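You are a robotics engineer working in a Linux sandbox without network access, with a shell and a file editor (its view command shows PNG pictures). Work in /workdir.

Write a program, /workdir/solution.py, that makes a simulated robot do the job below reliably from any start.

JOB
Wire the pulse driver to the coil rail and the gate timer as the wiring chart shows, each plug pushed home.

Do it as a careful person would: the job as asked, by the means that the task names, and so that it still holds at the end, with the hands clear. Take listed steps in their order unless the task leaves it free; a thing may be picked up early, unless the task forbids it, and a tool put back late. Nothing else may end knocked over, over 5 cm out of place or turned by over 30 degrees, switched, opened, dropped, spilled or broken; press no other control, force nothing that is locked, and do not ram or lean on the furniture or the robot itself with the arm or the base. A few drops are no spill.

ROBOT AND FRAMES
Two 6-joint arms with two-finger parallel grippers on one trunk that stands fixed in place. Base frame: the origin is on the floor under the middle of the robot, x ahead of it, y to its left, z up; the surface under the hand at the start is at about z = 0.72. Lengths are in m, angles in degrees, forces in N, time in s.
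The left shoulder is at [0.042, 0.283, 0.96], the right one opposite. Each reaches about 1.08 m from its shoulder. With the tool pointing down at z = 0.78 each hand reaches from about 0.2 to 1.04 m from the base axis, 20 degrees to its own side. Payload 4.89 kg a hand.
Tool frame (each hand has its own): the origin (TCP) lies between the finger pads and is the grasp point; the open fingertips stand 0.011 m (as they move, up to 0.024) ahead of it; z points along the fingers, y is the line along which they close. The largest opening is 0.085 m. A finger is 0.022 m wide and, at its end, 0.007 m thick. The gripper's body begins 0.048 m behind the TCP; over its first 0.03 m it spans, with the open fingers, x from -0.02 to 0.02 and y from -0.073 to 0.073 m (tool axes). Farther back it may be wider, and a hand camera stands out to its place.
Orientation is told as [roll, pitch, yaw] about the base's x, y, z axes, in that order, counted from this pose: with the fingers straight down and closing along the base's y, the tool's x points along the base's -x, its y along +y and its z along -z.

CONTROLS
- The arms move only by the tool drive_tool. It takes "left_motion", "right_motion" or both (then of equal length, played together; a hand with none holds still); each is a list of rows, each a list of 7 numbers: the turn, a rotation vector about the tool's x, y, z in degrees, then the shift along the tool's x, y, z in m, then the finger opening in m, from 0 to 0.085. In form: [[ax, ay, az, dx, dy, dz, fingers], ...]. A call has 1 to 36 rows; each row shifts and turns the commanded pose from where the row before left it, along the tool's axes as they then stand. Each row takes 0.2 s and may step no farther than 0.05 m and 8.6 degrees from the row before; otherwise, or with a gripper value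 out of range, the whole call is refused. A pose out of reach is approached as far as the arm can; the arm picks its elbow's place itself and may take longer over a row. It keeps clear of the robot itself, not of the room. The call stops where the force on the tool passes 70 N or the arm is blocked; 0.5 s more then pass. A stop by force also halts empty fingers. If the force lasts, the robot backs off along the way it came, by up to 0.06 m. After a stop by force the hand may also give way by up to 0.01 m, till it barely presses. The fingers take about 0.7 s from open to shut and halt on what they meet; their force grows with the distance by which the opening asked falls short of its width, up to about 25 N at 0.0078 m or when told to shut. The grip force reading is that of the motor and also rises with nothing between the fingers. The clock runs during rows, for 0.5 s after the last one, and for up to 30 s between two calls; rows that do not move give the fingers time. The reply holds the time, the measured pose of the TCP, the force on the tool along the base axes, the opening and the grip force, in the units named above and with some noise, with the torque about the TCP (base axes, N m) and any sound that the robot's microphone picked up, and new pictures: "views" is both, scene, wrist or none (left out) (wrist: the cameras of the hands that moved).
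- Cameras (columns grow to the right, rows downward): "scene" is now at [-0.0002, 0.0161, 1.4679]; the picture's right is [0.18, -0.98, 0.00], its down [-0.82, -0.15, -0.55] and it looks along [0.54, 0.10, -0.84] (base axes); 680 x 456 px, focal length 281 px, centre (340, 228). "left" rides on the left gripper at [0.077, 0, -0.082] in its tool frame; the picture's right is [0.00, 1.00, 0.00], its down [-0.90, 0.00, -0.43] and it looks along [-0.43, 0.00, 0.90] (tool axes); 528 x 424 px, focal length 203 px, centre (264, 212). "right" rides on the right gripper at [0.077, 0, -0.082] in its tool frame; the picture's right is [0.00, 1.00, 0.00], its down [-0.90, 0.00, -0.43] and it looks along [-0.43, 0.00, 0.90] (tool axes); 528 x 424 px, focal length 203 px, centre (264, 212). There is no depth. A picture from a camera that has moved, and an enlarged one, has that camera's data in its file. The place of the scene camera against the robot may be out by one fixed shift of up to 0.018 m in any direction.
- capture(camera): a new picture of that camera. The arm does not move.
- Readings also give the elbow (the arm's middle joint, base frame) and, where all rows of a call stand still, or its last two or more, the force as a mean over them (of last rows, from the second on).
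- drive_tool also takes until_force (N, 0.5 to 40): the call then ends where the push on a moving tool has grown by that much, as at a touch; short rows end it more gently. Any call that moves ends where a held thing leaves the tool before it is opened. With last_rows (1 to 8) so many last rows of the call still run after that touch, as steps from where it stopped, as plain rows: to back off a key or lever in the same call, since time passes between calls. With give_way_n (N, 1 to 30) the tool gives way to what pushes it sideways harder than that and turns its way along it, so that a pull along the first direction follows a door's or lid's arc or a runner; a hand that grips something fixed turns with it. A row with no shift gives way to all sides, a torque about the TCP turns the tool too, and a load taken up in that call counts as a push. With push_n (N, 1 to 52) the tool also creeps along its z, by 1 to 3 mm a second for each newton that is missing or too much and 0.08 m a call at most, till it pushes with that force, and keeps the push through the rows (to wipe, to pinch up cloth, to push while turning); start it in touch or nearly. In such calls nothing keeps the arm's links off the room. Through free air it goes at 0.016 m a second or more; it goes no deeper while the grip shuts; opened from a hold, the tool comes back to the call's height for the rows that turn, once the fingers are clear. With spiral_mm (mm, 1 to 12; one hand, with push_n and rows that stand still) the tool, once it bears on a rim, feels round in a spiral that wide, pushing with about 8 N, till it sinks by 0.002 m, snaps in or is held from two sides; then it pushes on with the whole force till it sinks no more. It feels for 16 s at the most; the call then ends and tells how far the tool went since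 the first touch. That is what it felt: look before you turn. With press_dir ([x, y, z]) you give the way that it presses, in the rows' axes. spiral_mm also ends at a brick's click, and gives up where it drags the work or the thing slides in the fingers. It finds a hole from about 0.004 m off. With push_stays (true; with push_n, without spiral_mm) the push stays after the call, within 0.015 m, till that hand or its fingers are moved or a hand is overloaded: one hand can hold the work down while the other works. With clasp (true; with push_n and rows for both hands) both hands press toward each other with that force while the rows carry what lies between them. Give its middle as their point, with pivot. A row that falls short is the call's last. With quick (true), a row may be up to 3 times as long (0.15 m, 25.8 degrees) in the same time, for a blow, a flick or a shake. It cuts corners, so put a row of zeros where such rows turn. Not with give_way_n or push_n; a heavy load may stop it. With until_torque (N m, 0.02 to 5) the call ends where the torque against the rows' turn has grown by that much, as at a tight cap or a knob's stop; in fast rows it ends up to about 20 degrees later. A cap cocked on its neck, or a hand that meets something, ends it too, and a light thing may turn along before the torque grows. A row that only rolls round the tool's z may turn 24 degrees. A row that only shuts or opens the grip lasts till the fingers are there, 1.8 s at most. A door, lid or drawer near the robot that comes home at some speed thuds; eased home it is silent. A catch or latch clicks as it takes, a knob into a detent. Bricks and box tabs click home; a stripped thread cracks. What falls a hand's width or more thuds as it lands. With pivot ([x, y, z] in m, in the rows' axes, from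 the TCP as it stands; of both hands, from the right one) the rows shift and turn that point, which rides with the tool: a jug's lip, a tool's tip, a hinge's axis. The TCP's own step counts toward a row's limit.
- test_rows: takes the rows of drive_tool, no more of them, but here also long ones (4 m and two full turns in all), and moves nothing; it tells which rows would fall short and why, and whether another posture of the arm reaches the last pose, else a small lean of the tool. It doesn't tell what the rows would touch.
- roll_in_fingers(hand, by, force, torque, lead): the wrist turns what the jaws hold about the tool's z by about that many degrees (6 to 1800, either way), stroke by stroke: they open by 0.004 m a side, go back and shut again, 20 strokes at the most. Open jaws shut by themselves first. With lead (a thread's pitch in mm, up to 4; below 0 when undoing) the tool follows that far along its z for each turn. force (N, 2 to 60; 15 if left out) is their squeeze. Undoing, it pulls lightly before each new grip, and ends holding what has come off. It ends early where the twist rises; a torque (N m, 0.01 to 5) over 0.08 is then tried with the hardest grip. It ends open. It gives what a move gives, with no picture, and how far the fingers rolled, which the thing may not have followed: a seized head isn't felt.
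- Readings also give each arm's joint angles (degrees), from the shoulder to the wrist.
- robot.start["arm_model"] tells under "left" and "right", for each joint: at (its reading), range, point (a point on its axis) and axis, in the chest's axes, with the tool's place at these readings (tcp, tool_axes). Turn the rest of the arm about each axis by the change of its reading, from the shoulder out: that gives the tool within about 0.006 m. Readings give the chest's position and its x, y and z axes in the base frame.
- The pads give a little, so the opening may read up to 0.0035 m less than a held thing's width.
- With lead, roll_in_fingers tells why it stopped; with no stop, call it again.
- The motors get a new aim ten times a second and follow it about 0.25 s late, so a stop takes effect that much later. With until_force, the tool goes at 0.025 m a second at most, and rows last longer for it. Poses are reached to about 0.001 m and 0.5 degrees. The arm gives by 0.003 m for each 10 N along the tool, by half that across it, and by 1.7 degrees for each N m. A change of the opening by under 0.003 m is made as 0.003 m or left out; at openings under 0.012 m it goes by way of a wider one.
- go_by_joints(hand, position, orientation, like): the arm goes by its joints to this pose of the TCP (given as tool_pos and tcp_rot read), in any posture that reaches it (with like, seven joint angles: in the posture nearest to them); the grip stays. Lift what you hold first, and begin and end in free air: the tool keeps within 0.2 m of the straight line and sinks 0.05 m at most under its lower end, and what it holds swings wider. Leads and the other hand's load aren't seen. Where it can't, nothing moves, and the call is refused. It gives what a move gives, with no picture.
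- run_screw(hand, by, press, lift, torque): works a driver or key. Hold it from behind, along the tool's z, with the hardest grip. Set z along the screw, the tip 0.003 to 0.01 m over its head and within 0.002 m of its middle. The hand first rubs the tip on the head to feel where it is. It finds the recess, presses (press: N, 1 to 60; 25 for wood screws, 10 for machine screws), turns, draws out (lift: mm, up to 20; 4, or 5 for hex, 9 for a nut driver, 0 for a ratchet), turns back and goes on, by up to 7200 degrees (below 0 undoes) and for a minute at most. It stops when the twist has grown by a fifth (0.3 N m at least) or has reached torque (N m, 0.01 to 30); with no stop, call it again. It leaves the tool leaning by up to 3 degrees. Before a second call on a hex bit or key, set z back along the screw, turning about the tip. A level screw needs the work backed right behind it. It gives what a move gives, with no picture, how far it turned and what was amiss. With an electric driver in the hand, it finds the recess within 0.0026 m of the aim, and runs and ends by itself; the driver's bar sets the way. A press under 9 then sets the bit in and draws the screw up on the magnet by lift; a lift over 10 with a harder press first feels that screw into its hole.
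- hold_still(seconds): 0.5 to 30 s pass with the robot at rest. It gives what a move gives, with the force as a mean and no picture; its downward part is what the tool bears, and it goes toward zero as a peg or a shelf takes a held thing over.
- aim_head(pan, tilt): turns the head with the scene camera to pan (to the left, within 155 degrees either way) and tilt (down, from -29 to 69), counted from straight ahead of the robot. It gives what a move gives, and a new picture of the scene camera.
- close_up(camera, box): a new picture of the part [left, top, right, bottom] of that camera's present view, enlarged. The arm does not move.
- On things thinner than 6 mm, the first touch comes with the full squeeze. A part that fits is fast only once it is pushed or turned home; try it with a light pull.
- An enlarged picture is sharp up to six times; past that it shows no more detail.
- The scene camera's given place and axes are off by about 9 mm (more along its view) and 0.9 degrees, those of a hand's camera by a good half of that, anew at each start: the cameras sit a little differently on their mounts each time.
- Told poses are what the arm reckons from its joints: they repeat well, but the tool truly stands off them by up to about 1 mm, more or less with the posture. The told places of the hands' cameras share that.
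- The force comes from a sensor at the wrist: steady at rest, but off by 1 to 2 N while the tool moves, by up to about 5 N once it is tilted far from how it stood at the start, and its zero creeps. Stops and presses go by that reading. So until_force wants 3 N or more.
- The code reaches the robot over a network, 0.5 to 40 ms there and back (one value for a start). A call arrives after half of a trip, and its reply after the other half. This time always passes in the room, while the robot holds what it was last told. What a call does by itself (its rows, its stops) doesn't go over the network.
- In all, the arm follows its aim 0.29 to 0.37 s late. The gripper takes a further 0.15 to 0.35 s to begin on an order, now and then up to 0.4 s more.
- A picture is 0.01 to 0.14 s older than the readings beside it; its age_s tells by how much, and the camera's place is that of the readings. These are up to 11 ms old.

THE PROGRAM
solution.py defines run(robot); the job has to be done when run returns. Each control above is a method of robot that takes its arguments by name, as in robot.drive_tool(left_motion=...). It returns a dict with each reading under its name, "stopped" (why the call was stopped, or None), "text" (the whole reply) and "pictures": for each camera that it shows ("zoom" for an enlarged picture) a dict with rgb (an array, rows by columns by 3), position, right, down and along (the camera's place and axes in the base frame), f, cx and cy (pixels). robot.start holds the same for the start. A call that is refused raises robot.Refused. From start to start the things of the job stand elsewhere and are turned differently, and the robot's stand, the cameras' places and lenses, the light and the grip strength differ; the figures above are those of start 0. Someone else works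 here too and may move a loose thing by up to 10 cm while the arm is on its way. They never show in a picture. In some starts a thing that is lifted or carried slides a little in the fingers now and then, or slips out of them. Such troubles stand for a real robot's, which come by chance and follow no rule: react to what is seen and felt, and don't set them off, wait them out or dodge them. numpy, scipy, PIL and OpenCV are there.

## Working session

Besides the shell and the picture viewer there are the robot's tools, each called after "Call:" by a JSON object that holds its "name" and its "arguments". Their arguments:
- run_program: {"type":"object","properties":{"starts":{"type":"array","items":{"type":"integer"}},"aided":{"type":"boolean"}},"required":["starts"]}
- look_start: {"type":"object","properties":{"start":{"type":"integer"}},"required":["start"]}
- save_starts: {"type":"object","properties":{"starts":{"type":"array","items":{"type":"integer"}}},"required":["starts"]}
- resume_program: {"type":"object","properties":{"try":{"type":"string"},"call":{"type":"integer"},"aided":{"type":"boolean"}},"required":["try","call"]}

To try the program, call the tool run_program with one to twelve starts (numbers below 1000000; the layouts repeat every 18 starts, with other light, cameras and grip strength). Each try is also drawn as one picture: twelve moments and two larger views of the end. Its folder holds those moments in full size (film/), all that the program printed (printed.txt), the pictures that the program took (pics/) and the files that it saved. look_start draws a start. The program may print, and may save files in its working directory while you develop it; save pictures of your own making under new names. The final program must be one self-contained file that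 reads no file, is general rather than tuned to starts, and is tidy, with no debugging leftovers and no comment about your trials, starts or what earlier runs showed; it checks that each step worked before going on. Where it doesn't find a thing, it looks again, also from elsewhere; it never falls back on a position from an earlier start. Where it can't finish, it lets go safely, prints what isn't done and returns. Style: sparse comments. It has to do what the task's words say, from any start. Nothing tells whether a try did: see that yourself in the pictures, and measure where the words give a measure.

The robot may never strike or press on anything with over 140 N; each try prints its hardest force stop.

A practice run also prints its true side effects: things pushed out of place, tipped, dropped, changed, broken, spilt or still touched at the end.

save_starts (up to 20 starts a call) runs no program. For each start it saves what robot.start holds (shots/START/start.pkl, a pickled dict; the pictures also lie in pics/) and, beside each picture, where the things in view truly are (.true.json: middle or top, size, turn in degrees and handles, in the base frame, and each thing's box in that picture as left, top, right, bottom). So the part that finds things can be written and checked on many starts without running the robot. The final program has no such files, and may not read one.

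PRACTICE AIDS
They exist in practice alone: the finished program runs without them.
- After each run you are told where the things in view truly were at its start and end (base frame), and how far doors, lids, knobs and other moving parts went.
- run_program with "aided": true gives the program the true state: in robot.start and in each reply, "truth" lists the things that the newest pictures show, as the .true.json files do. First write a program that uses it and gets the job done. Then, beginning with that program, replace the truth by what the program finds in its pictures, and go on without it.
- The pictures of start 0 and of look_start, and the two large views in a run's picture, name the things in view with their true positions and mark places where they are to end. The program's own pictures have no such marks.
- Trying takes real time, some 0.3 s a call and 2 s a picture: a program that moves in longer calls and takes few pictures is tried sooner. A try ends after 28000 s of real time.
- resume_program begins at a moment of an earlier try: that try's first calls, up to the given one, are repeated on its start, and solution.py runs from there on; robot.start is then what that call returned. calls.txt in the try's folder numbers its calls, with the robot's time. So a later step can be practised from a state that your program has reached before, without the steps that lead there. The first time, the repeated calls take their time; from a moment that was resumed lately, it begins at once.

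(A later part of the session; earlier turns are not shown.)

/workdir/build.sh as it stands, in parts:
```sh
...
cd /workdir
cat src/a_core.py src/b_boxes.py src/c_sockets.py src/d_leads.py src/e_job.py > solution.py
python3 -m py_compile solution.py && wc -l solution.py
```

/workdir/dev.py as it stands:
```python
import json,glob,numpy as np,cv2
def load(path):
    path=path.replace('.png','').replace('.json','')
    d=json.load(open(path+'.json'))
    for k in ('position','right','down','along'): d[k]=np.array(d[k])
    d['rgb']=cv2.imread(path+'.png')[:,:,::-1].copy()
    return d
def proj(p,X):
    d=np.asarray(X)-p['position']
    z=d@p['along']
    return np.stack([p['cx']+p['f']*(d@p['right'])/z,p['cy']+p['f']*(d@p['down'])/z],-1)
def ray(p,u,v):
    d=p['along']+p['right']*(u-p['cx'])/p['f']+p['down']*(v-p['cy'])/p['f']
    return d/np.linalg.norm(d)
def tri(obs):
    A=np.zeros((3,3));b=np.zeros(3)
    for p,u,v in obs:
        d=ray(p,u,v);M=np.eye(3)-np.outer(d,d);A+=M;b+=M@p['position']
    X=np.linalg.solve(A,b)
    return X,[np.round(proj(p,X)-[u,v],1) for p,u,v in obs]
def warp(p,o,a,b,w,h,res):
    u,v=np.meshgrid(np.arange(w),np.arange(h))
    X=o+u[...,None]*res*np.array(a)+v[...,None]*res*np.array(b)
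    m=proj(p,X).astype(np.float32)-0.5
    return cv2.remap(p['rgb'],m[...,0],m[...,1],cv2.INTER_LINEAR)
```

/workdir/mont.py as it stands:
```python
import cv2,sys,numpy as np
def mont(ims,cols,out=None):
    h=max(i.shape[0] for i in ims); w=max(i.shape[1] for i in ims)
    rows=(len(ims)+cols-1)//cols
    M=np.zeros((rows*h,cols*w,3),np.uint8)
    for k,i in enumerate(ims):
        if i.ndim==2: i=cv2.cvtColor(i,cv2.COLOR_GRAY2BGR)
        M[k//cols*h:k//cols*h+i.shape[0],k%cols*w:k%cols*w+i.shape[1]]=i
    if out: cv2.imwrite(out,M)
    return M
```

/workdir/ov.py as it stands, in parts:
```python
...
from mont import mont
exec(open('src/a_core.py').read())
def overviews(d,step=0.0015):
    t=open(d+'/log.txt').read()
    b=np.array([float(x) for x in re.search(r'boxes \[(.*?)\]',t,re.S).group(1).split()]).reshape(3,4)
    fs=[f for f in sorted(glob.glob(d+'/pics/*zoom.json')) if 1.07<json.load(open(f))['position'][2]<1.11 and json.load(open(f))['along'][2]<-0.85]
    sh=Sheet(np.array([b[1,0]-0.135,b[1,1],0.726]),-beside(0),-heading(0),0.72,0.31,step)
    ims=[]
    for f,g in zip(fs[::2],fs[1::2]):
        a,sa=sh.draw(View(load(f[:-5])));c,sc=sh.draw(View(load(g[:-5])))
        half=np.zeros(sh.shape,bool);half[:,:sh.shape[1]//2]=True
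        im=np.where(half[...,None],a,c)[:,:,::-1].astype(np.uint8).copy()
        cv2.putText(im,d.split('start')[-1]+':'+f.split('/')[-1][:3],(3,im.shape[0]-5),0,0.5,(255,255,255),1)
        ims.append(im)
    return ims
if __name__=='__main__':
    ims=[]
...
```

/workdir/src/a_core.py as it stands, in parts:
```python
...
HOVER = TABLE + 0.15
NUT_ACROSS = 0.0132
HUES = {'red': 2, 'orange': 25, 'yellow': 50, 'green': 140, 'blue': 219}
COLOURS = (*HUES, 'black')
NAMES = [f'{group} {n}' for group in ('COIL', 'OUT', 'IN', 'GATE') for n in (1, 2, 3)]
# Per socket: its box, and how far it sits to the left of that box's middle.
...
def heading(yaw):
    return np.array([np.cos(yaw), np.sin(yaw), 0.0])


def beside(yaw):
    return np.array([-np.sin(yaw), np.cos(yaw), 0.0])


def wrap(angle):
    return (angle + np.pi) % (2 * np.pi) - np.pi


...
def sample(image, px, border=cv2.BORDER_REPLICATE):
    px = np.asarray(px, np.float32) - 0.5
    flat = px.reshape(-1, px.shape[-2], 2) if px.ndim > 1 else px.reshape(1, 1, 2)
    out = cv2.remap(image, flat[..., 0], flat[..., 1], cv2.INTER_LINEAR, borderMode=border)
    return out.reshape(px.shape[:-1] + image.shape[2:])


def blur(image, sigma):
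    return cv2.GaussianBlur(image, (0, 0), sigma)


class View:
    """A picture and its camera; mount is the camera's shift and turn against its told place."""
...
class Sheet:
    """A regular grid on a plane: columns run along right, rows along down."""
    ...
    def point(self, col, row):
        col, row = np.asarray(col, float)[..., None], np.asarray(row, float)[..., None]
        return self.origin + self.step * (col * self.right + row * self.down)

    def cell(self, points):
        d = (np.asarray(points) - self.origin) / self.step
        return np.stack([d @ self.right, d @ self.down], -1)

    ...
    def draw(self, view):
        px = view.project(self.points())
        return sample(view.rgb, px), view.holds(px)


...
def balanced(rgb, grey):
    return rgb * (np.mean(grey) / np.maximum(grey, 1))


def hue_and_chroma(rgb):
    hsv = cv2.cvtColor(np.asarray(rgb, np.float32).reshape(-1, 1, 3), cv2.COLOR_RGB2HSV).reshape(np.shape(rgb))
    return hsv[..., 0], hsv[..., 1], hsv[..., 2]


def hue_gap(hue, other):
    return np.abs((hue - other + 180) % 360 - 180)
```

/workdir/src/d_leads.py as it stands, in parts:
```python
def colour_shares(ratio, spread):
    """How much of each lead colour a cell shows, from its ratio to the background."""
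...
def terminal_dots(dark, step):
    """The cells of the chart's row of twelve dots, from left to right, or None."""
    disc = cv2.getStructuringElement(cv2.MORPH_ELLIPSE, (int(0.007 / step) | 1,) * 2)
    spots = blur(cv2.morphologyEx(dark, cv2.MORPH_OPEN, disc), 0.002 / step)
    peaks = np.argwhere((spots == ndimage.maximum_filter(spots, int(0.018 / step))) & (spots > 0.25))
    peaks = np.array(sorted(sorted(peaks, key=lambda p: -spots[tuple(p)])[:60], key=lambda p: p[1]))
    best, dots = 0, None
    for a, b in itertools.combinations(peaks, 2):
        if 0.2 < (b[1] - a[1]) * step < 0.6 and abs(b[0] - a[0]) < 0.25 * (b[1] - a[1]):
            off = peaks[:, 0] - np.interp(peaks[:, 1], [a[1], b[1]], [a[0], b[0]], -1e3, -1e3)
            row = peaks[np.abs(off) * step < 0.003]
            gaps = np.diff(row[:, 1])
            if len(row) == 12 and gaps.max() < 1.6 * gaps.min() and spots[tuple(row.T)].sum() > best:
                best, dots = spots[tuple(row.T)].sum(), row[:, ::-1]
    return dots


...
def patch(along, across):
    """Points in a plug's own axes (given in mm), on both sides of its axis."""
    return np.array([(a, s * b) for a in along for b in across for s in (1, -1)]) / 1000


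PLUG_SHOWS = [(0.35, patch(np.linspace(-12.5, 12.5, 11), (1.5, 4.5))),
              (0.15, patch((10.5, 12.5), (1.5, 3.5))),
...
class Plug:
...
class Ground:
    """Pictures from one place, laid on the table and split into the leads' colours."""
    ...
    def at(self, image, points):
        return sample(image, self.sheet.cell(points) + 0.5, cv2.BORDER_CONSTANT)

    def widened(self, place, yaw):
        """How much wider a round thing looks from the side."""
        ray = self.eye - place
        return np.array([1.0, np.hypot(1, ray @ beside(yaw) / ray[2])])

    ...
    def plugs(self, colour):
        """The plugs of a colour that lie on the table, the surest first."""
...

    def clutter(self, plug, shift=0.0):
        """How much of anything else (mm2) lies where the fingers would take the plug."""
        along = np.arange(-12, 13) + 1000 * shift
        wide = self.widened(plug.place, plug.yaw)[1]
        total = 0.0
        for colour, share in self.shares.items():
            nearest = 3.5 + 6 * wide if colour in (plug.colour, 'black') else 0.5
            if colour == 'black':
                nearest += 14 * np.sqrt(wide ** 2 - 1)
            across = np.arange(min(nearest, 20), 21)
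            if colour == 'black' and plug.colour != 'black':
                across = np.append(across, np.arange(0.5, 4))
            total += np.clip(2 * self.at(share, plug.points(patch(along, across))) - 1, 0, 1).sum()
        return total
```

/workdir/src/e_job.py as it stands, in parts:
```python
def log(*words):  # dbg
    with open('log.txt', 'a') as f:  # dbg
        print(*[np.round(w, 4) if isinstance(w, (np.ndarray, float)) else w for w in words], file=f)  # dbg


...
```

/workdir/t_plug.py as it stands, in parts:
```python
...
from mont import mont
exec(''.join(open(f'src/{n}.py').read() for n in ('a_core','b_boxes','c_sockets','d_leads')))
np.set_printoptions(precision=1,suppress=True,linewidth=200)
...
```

```bash
cd /workdir; cat > ih.py <<'E'
import sys,glob,json,cv2
from mont import mont
ims=[]
for a in sys.argv[1:]:
    d='runs/'+a
    for f in sorted(glob.glob(d+'/pics/*zoom.json')):
        j=json.load(open(f))
        if j['position'][2]<0.875:
            i=cv2.imread(f[:-5]+'.png')[:,150:378]
            i=cv2.resize(i,None,fx=0.7,fy=0.7,interpolation=cv2.INTER_AREA)
            cv2.putText(i,d.split('start')[-1]+':'+f.split('/')[-1][:3],(3,12),0,0.45,(0,255,255),1);ims.append(i)
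mont(ims,12,'v/a.png')
E
python3 ih.py 007_start1 007_start0 007_start2; grep -E 'shut|down|ready|pushed' runs/007_start1/log.txt | cut -c1-140
```

```text
  31.4 shut | r [0.5319, 0.0724, 0.745] [0.3, -0.1, -2.1] [-0.6, 0.0, -0.6] 0.012 24.3 None
  35.5 ready [ 0.5986 -0.275   0.7727] 0.0144 0.019 | r [0.6, -0.2755, 0.7721] [0.0, 0.1, 0.0] [-0.3, 0.1, -0.3] 0.012 23.9 None
  37.5 pushed [-11.9735  -0.0826  -1.0149] | r [0.6086, -0.2751, 0.7717] [0.1, 0.6, 0.0] [0.4, 0.3, -0.8] 0.012 23.5 stopped in row 7 (right
  82.3 down | r [0.5757, -0.2009, 0.7451] [0.2, -0.1, -18.9] [0.1, 0.2, -0.5] 0.0252 0.1 None
  84.7 shut | r [0.5757, -0.2007, 0.7446] [-0.3, -0.2, -19.4] [0.2, 0.0, -0.4] 0.0125 23.4 None
  88.7 ready [0.5995 0.1261 0.7722] 0.0141 0.0186 | r [0.5992, 0.1255, 0.7715] [0.0, -0.1, 0.0] [0.3, 0.4, -0.4] 0.0125 23.9 None
  91.7 pushed [ 0.6495  0.1205 -0.1328] | r [0.6221, 0.1262, 0.7721] [-0.2, 0.5, 0.1] [0.3, 0.3, -1.0] 0.0125 23.6 stopped in row 12 (right 
 102.5 down | r [0.5293, -0.133, 0.7446] [0.2, -0.1, -68.9] [-0.1, 0.3, -0.1] 0.0247 0.0 None
 104.9 shut | r [0.5293, -0.133, 0.7447] [0.2, -0.1, -68.9] [-0.3, 0.3, -0.2] 0.012 23.8 None
 108.6 ready [ 0.5993 -0.0339  0.7724] 0.014 0.0187 | r [0.5989, -0.0343, 0.7725] [0.2, -0.2, -0.3] [0.1, 0.2, -0.3] 0.012 23.8 None
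 111.4 pushed [-3.8396  0.1795  0.6767] | r [0.6175, -0.0338, 0.7731] [0.1, 0.3, -0.2] [-1.9, -0.2, 1.5] 0.012 23.7 stopped in row 11 (right
 123.1 down | r [0.563, -0.2586, 0.7441] [0.2, 0.1, -43.1] [0.3, 0.4, 0.2] 0.0247 0.1 None
 125.6 shut | r [0.563, -0.2587, 0.7445] [0.2, 0.1, -43.1] [0.0, 0.1, 0.2] 0.0125 23.7 None
 128.7 ready [ 0.5996 -0.275   0.7722] 0.0134 0.0185 | r [0.5989, -0.2749, 0.7721] [-0.1, -0.2, -0.1] [0.3, 0.0, -0.3] 0.0125 24.0 None
 131.5 pushed [-1.2612  0.4193  0.0851] | r [0.6203, -0.2746, 0.7723] [-0.1, 0.0, 0.1] [0.5, 0.3, -1.4] 0.0125 24.3 stopped in row 11 (right
 149.3 shut | l [0.5511, 0.2015, 0.7453] [-0.4, 0.1, 36.9] [0.4, -0.4, -0.4] 0.0125 23.4 None
 152.2 ready [0.5993 0.1621 0.7729] 0.0142 0.0193 | l [0.5987, 0.1625, 0.7725] [0.1, 0.0, 0.0] [0.1, 0.1, 0.0] 0.0125 23.7 None
 155.3 pushed [ 0.9656 -0.4796  0.0672] | l [0.6223, 0.1616, 0.773] [-0.1, 0.8, -0.2] [-0.8, -3.3, -1.7] 0.0125 23.9 stopped in row 13 (left
 176.8 down | r [0.5708, -0.3372, 0.7449] [-0.1, -0.1, -6.1] [0.8, 0.4, -0.5] 0.0247 0.0 None
 179.0 shut | r [0.5709, -0.3372, 0.7448] [-0.1, -0.1, -6.1] [0.5, 0.5, 0.1] 0.0125 23.9 None
 181.6 ready [ 0.5986 -0.239   0.7725] 0.0144 0.0188 | r [0.5986, -0.2398, 0.7724] [0.3, 0.1, -0.1] [0.0, 0.0, 0.0] 0.0125 24.2 None
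 184.6 pushed [-0.4353  0.4175  0.1851] | r [0.6202, -0.2386, 0.7727] [0.3, 0.1, 0.1] [-1.5, 0.8, -0.3] 0.0125 23.8 stopped in row 12 (right
 195.5 down | r [0.5211, 0.0075, 0.7478] [0.0, -0.1, 62.9] [-0.1, -0.1, 1.1] 0.0247 0.0 stopped in row 5 (right hand): the force on the tool
 198.0 shut | r [0.5216, 0.0075, 0.7476] [-0.4, 0.0, 62.9] [3.2, -1.1, 6.6] 0.012 23.8 None
 201.5 ready [ 0.5995 -0.1219  0.7753] 0.0136 0.0216 | r [0.5991, -0.1214, 0.7734] [0.0, 0.2, 0.1] [0.7, -0.4, -0.7] 0.012 23.8 None
 203.5 pushed [-15.0013   0.7799  -2.2233] | r [0.6065, -0.1212, 0.7731] [-0.2, 0.9, 0.2] [-0.8, 0.2, -0.7] 0.012 23.6 stopped in row 7 (rig
 217.2 down | r [0.5815, -0.1164, 0.7448] [-0.3, -0.2, 39.8] [0.4, -0.2, -0.5] 0.0252 0.0 None
 219.6 shut | r [0.5809, -0.116, 0.7453] [0.1, 0.1, 40.3] [-0.1, 0.8, -0.8] 0.0125 23.8 None
 222.5 ready [ 0.5995 -0.1219  0.773 ] 0.0136 0.0193 | r [0.5994, -0.1223, 0.7734] [0.2, 0.0, 0.0] [0.2, 0.1, -0.9] 0.0125 23.5 None
 225.4 pushed [-2.2158  0.1799 -0.2233] | r [0.6193, -0.1218, 0.7728] [0.2, -0.4, 0.1] [-0.3, 1.1, -2.2] 0.0125 23.9 stopped in row 12 (righ
```

View /workdir/v/a.png

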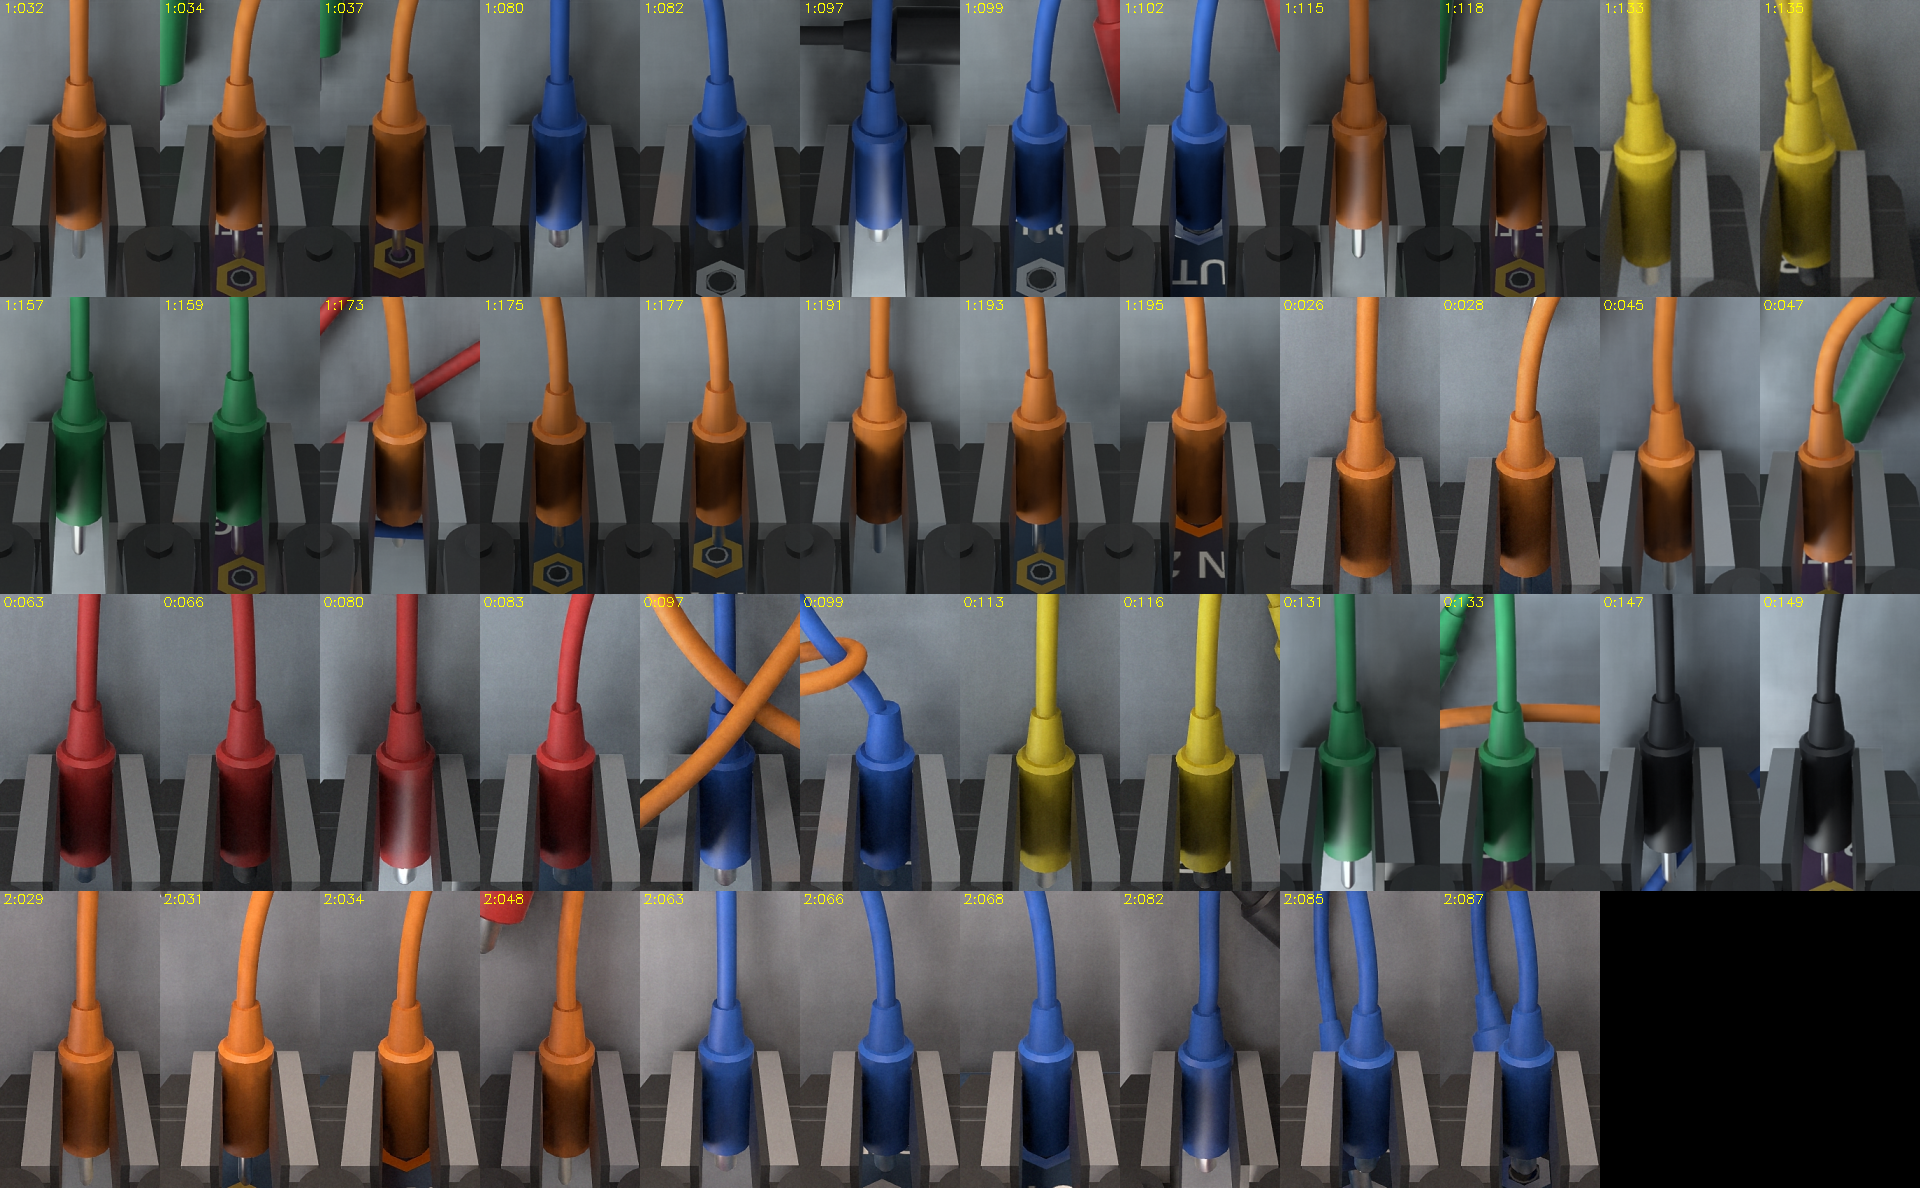

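```bash
cd /workdir; python3 - <<'E'
s=open('src/d_leads.py').read()
s=s[:s.index("    def clutter(")]+'''    def trace(self, plug, length=CORD):
        """The course of the cord from a plug's tail: its points and its heading at each."""
        step = self.sheet.step
        shows = np.where(self.seen, np.maximum(self.shares[plug.colour], 0.55 * self.any), np.float32(0.45))
        shows = blur(np.minimum(shows, 0.3 + blur(shows, 0.0015 / step)), 0.0007 / step)
        turns = np.radians(np.arange(-36, 37, 6))
        points = plug.points(np.array([[[-0.026, 0.0]]]))
        yaws, scores = np.array([[plug.yaw + np.pi]]), np.zeros(1)
        for _ in range(int(length / LINK)):
            new = yaws[:, -1:] + turns
            ends = points[:, -1:] + LINK * np.stack([np.cos(new), np.sin(new), 0 * new], -1)
            gain = np.where(np.all(self.sheet.cell(ends) < self.sheet.shape[::-1], -1), self.at(shows, ends), 0.45)
            total = (scores[:, None] + gain - 1.2 * turns ** 2).ravel()
            order = np.argsort(-total)
            states = np.column_stack([ends.reshape(-1, 3)[order, :2] // 0.002, new.ravel()[order] // 0.2])
            keep = order[np.sort(np.unique(states, axis=0, return_index=True)[1])[:80]]
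            points = np.concatenate([points[keep // len(turns)], ends.reshape(-1, 1, 3)[keep]], 1)
            yaws = np.column_stack([yaws[keep // len(turns)], new.ravel()[keep]])
            scores = total[keep]
        return points[0], yaws[0]

    def foreign(self, plug, course):
        """A map of all that is not this plug or the near end of its cord."""
        mine = np.zeros(self.sheet.shape, np.uint8)
        shade = mine.copy()
        wide = self.widened(plug.place, plug.yaw)[1]

        def stroke(image, points, radius):
            cells = np.round(self.sheet.cell(points)).astype(np.int32)
            cv2.polylines(image, [cells], False, 1, int(2 * radius / self.sheet.step))

        body = plug.points(np.array([[0.011, 0.0], [-0.018, 0.0]]))
        stroke(mine, body, 0.003 + 0.006 * wide)
        stroke(mine, course, 0.005 * wide)
        stroke(shade, body, 0.002 + 0.006 * wide + 0.014 * np.sqrt(wide ** 2 - 1))
        stroke(shade, course, 0.005 * wide)
        if plug.colour != 'black':
            shade[blur(self.shares[plug.colour], 0.002 / self.sheet.step) > 0.6] = 0
        stroke(shade, plug.points(np.array([[0.016, 0.0], [0.026, 0.0]])), 0.003)
        hidden = {plug.colour: mine, 'black': shade | (mine * (plug.colour == 'black'))}
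        return np.clip(2 * sum(s * (1 - hidden.get(c, 0)) for c, s in self.shares.items()) - 1, 0, 1).astype(np.float32)

    def area(self, image, place, yaw, along, across):
        """How much of the map (mm2) lies within so many mm along and across from a place."""
        local = patch(np.arange(-along, along + 0.5), np.arange(0.5, across))
        return self.at(image, Plug(None, place, yaw).points(local)).sum()
'''
open('src/d_leads.py','w').write(s)
s=open('src/a_core.py').read()
s=s.replace("NUT_ACROSS = 0.0132\n","NUT_ACROSS = 0.0132\nCORD = 0.33\nLINK = 0.006\n")
open('src/a_core.py','w').write(s)
E
cat > t_ov.py <<'E'
import sys,glob,re,json,time
from dev import load
from mont import mont
exec(''.join(open(f'src/{n}.py').read() for n in ('a_core','b_boxes','c_sockets','d_leads')))
BGR=dict(red=(0,0,255),orange=(0,140,255),yellow=(0,230,230),green=(0,200,0),blue=(255,80,0),black=(0,0,0))
def paint(g):
    im=np.full(g.sheet.shape+(3,),255.0)
    for c in COLOURS: im=im*(1-g.shares[c][...,None])+g.shares[c][...,None]*np.array(BGR[c])
    im[~g.seen]=200
    return im.astype(np.uint8)
def grounds(d,idx):
    t=open(d+'/log.txt').read()
    b=np.array([float(x) for x in re.search(r'boxes \[(.*?)\]',t,re.S).group(1).split()]).reshape(3,4)
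    fs=[f for f in sorted(glob.glob(d+'/pics/*zoom.json')) if 1.07<json.load(open(f))['position'][2]<1.11 and json.load(open(f))['along'][2]<-0.85]
    sh=Sheet(np.array([b[1,0]-0.145,b[1,1],0.726]),-beside(0),-heading(0),0.74,0.29,0.001)
    P=sh.points()
    for i in idx:
        if 2*i+1<len(fs): yield Ground([View(load(f[:-5])) for f in fs[2*i:2*i+2]],sh,P[...,0]<b[1,0]-0.008)
if __name__=='__main__':
  ims=[]
  for a in sys.argv[1:]:
    p=a.split(':')
    for g in grounds('runs/'+p[0],[int(x) for x in p[1].split(',')]):
        im=paint(g);sh=g.sheet;t0=time.time()
        for c in COLOURS:
            for k,pl in enumerate(g.plugs(c)[:3]):
                pts,yaws=g.trace(pl)
                a=sh.cell(pl.place);b=sh.cell(pl.place+0.03*heading(pl.yaw))
                cv2.line(im,tuple(int(x) for x in a),tuple(int(x) for x in b),(255,0,255),1)
                if k==0: cv2.polylines(im,[sh.cell(pts).round().astype(np.int32)],False,(255,0,255),1); cv2.circle(im,tuple(int(x) for x in sh.cell(pts[-1])),4,(255,0,255),1)
                F=g.foreign(pl,pts[:6])
                cv2.putText(im,'%d/%d/%d'%(pl.score*100,g.area(F,pl.place,pl.yaw,12,21),np.degrees(yaws[-1]-yaws[0])),(int(a[0])-30,int(a[1])+20+12*k),0,0.4,(128,0,128),1)
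        print('%.2f'%(time.time()-t0),end=' ')
        ims.append(im)
  mont(ims,3,'v/a.png')
E
python3 t_ov.py 007_start0:0,3,5,8 007_start1:0,1,6,10 007_start2:0,5 007_start3:0,3
```

```text
0.91 0.98 1.10 0.61 1.08 0.86 0.70 0.91 0.91 0.84 1.01 0.93 
```

View /workdir/v/a.png

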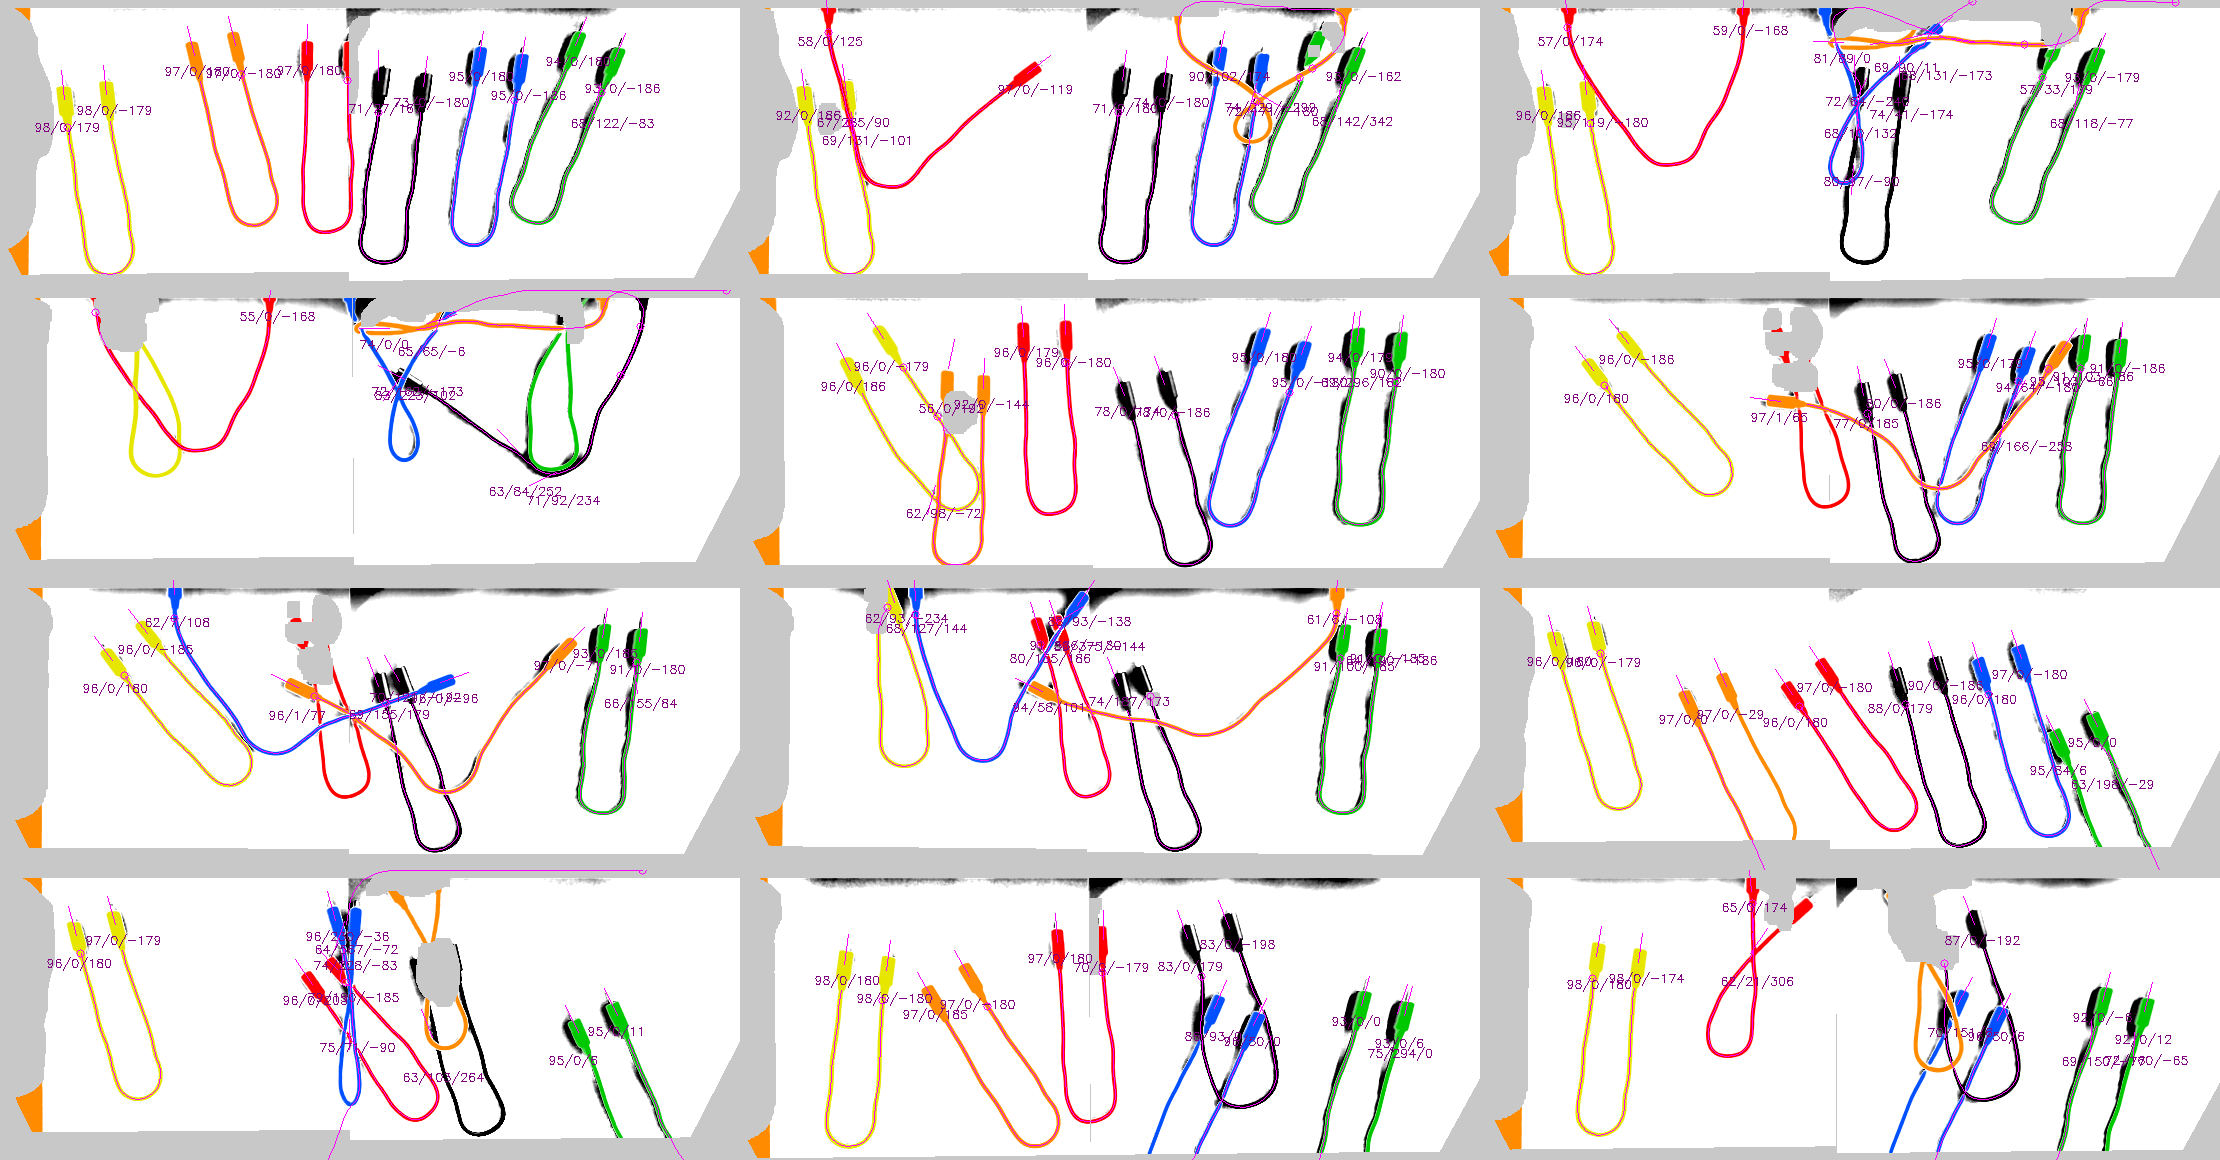

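```bash
cd /workdir; python3 - <<'E'
s=open('src/d_leads.py').read()
a=s.index("PLUG_SHOWS = ")
s=s[:a]+'''def disc(size, step):
    return cv2.getStructuringElement(cv2.MORPH_ELLIPSE, (int(size / step) | 1,) * 2)


def floor_cells(rgb, seen, step):
    """The wide warm-coloured areas that reach the border of what is seen."""
    hue, chroma, _ = hue_and_chroma(blur(rgb, 0.001 / step))
    warm = ((chroma > 0.13) & (hue_gap(hue, 30) < 40) & seen).astype(np.uint8)
    labels, count = ndimage.label(cv2.morphologyEx(warm, cv2.MORPH_OPEN, disc(0.014, step)))
    border = ~ndimage.binary_erosion(seen, iterations=3)
    floor = np.zeros(seen.shape, np.uint8)
    for k in range(1, count + 1):
        if (border & (labels == k)).sum() * step / 3 > 0.05:
            floor[labels == k] = 1
    return cv2.dilate(floor, disc(0.008, step)) > 0


PLUG_SHOWS = [(0.35, patch(np.linspace(-12.5, 12.5, 11), (1.5, 4.5))),
              (0.15, patch((10.5, 12.5), (1.5, 3.5))),
              (0.30, patch((-17, -20, -23), (1,))),
              (0.20, patch((-27, -31), (0.3,)))]
PLUG_FRONT = [(0.25, patch((15.5, 17.5), (3, 5))), (0.35, patch((17, 21, 25, 30), (0.5, 1.5)))]
PLUG_SIDES = [(0.45, patch(np.linspace(-12, 12, 9), (7.5, 9))), (0.20, patch((-18, -22, -26), (6.5,)))]


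class Plug:
    def __init__(self, colour, place, yaw, score=1.0):
        self.colour, self.place, self.yaw, self.score = colour, place, yaw, score

    def points(self, local):
        return self.place + local[..., :1] * heading(self.yaw) + local[..., 1:] * beside(self.yaw)


class Ground:
    """Pictures from one place, laid on the table and split into the leads' colours."""

    def __init__(self, views, sheet, free):
        self.eye, self.sheet = views[0].at, sheet
        step = sheet.step
        self.seen = np.zeros(sheet.shape, bool)
        self.shares = {c: np.zeros(sheet.shape, np.float32) for c in COLOURS}
        for view in views:
            rgb, seen = sheet.draw(view)
            seen &= free
            if seen.sum() < 100:
                continue
            rgb = balanced(rgb, np.median(rgb[seen], axis=0)).astype(np.float32)
            seen &= ~floor_cells(rgb, seen, step)
            bright = np.where(seen, rgb.mean(-1), np.median(rgb.mean(-1)[seen]))
            small = cv2.resize(bright.clip(0, 255), None, fx=step / 0.002, fy=step / 0.002, interpolation=cv2.INTER_AREA)
            table = cv2.resize(cv2.medianBlur(small.astype(np.uint8), 35), sheet.shape[::-1]).astype(np.float32)
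            ratio = (blur(rgb, 0.0005 / step) + 2) / (table[..., None] + 2)
            for colour, share in colour_shares(ratio, int(0.007 / step) | 1).items():
                self.shares[colour] = np.maximum(self.shares[colour], share * seen)
            self.seen |= seen
        self.any = np.clip(sum(self.shares.values()), 0, 1)
        # What is dark right beside a coloured lead may be its shadow.
        coloured = np.clip(sum(self.shares[c] for c in HUES), 0, 1)
        bodies = cv2.morphologyEx(coloured, cv2.MORPH_OPEN, disc(0.008, step))
        shade = np.maximum(cv2.dilate(coloured, disc(0.011, step)), cv2.dilate(bodies, disc(0.024, step)))
        self.sure = dict(self.shares, black=self.shares['black'] * (1 - 0.6 * shade))

    def at(self, image, points, outside=0.0):
        return sample(image - np.float32(outside), self.sheet.cell(points) + 0.5, cv2.BORDER_CONSTANT) + outside

    def widened(self, place, yaw):
        """How much wider a round thing looks from the side."""
        ray = self.eye - place
        return np.hypot(1, ray @ beside(yaw) / ray[2])

    def match(self, shows, own, place, shaded):
        """The best place, heading and score of a plug near the given place."""
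        yaw = 0.0
        for shift, turn, turns in ((0.003, 15, 12), (0.001, 4, 4), (0.0003, 1, 3)):
            steps = shift * np.arange(-4, 5)
            places = place + np.array([(x, y, 0) for x in steps for y in steps])
            yaws = yaw + np.radians(turn) * np.arange(-turns, turns + 1)
            sides = []
            for image, pattern in ((shows, PLUG_SHOWS), (own, PLUG_FRONT), (own, PLUG_SIDES)):
                local = np.concatenate([points for _, points in pattern])
                weights = np.concatenate([np.full(len(points), w / len(points)) for w, points in pattern])
                spots = np.stack([Plug(None, 0, y).points(local * [1, self.widened(place, y)]) for y in yaws])
                values = self.at(image, places[:, None, None] + spots) * weights
                sides.append(np.stack([values[..., ::2].sum(-1), values[..., 1::2].sum(-1)]))
            spill = 1.7 * sides[2].min(0) + 0.3 * sides[2].max(0) if shaded else sides[2].sum(0)
            scores = sides[0].sum(0) - sides[1].sum(0) - spill
            i, j = np.unravel_index(scores.argmax(), scores.shape)
            place, yaw = places[i], yaws[j]
        return place, wrap(yaw), scores.max()

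    def plugs(self, colour):
        """The plugs of a colour that lie on the table, the surest first."""
        own, step = self.sure[colour], self.sheet.step
        filled = cv2.morphologyEx(own, cv2.MORPH_CLOSE, disc(0.006, step))
        shows = blur(np.maximum(filled, 0.55 * self.any), 0.0006 / step)
        spills = blur(np.where(self.seen, own, np.float32(0.4)), 0.0006 / step)
        body = blur(filled, 0.004 / step)
        peaks = np.argwhere((body == ndimage.maximum_filter(body, int(0.012 / step))) & (body > 0.45))
        tried, found = [], []
        for row, col in sorted(peaks, key=lambda p: -body[tuple(p)]):
            place = self.sheet.point(col, row)
            if len(tried) < 14 and all(np.linalg.norm(place - other) > 0.008 for other in tried):
                tried.append(place)
                found.append(Plug(colour, *self.match(shows, spills, place, colour == 'black')))
        kept = []
        for plug in sorted(found, key=lambda p: -p.score):
            if plug.score > 0.6 and all(np.linalg.norm(plug.place - other.place) > 0.035
                                        or abs((plug.place - other.place) @ beside(other.yaw)) > 0.009
                                        for other in kept):
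                kept.append(plug)
        return kept

    def trace(self, plug, length=CORD):
        """The course of the cord from a plug's tail: its points and its heading at each."""
        step = self.sheet.step
        shows = np.where(self.seen, np.maximum(self.sure[plug.colour], 0.5 * self.any), np.float32(0.3))
        shows = blur(np.minimum(shows, 0.3 + blur(shows, 0.0015 / step)), 0.0007 / step)
        turns = np.radians(np.arange(-36, 37, 6))
        points = plug.points(np.array([[[-0.026, 0.0]]]))
        yaws, scores = np.array([[plug.yaw + np.pi]]), np.zeros(1)
        for _ in range(int(length / LINK)):
            new = yaws[:, -1:] + turns
            ends = points[:, -1:] + LINK * np.stack([np.cos(new), np.sin(new), 0 * new], -1)
            total = (scores[:, None] + self.at(shows, ends, 0.3) - 1.2 * turns ** 2).ravel()
            order = np.argsort(-total)
            states = np.column_stack([ends.reshape(-1, 3)[:, :2] // 0.002, new.ravel() // 0.2]) @ [1e6, 1e3, 1]
            keep = order[np.sort(np.unique(states[order], return_index=True)[1])[:80]]
            points = np.concatenate([points[keep // len(turns)], ends.reshape(-1, 1, 3)[keep]], 1)
            yaws = np.column_stack([yaws[keep // len(turns)], new.ravel()[keep]])
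            scores = total[keep]
        return points[0], yaws[0]

    def foreign(self, plug, course):
        """A map of all that is not this plug or the given part of its cord."""
        mine = np.zeros(self.sheet.shape, np.uint8)
        wide = self.widened(plug.place, plug.yaw)
        margin = 0.007 if plug.colour == 'black' else 0.003
        for points, radius in ((plug.points(np.array([[0.011, 0.0], [-0.018, 0.0]])), margin + 0.006 * wide),
                               (course, 0.005 * wide)):
            cells = np.round(self.sheet.cell(points)).astype(np.int32)
            cv2.polylines(mine, [cells], False, 1, int(2 * radius / self.sheet.step))
        others = sum(share * (1 - mine if c == plug.colour else 1) for c, share in self.sure.items())
        return np.clip(2 * others - 1, 0, 1).astype(np.float32)

    def area(self, image, place, yaw, along, across):
        """How much of the map (mm2) lies within so many mm along and across from a place."""
        local = patch(np.arange(-along, along + 0.5), np.arange(0.5, across))
        return self.at(image, Plug(None, place, yaw).points(local)).sum()
'''
s=s.replace("""    disc = cv2.getStructuringElement(cv2.MORPH_ELLIPSE, (int(0.007 / step) | 1,) * 2)
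    spots = blur(cv2.morphologyEx(dark, cv2.MORPH_OPEN, disc), 0.002 / step)""","""    spots = blur(cv2.morphologyEx(dark, cv2.MORPH_OPEN, disc(0.007, step)), 0.002 / step)""")
open('src/d_leads.py','w').write(s)
E
python3 t_ov.py 007_start0:0,3,5,8 007_start1:0,1,6,10 007_start2:0,5 007_start3:0,3
```

```text
0.56 0.63 0.71 0.49 0.58 0.52 0.45 0.48 0.47 0.51 0.52 0.67 
```

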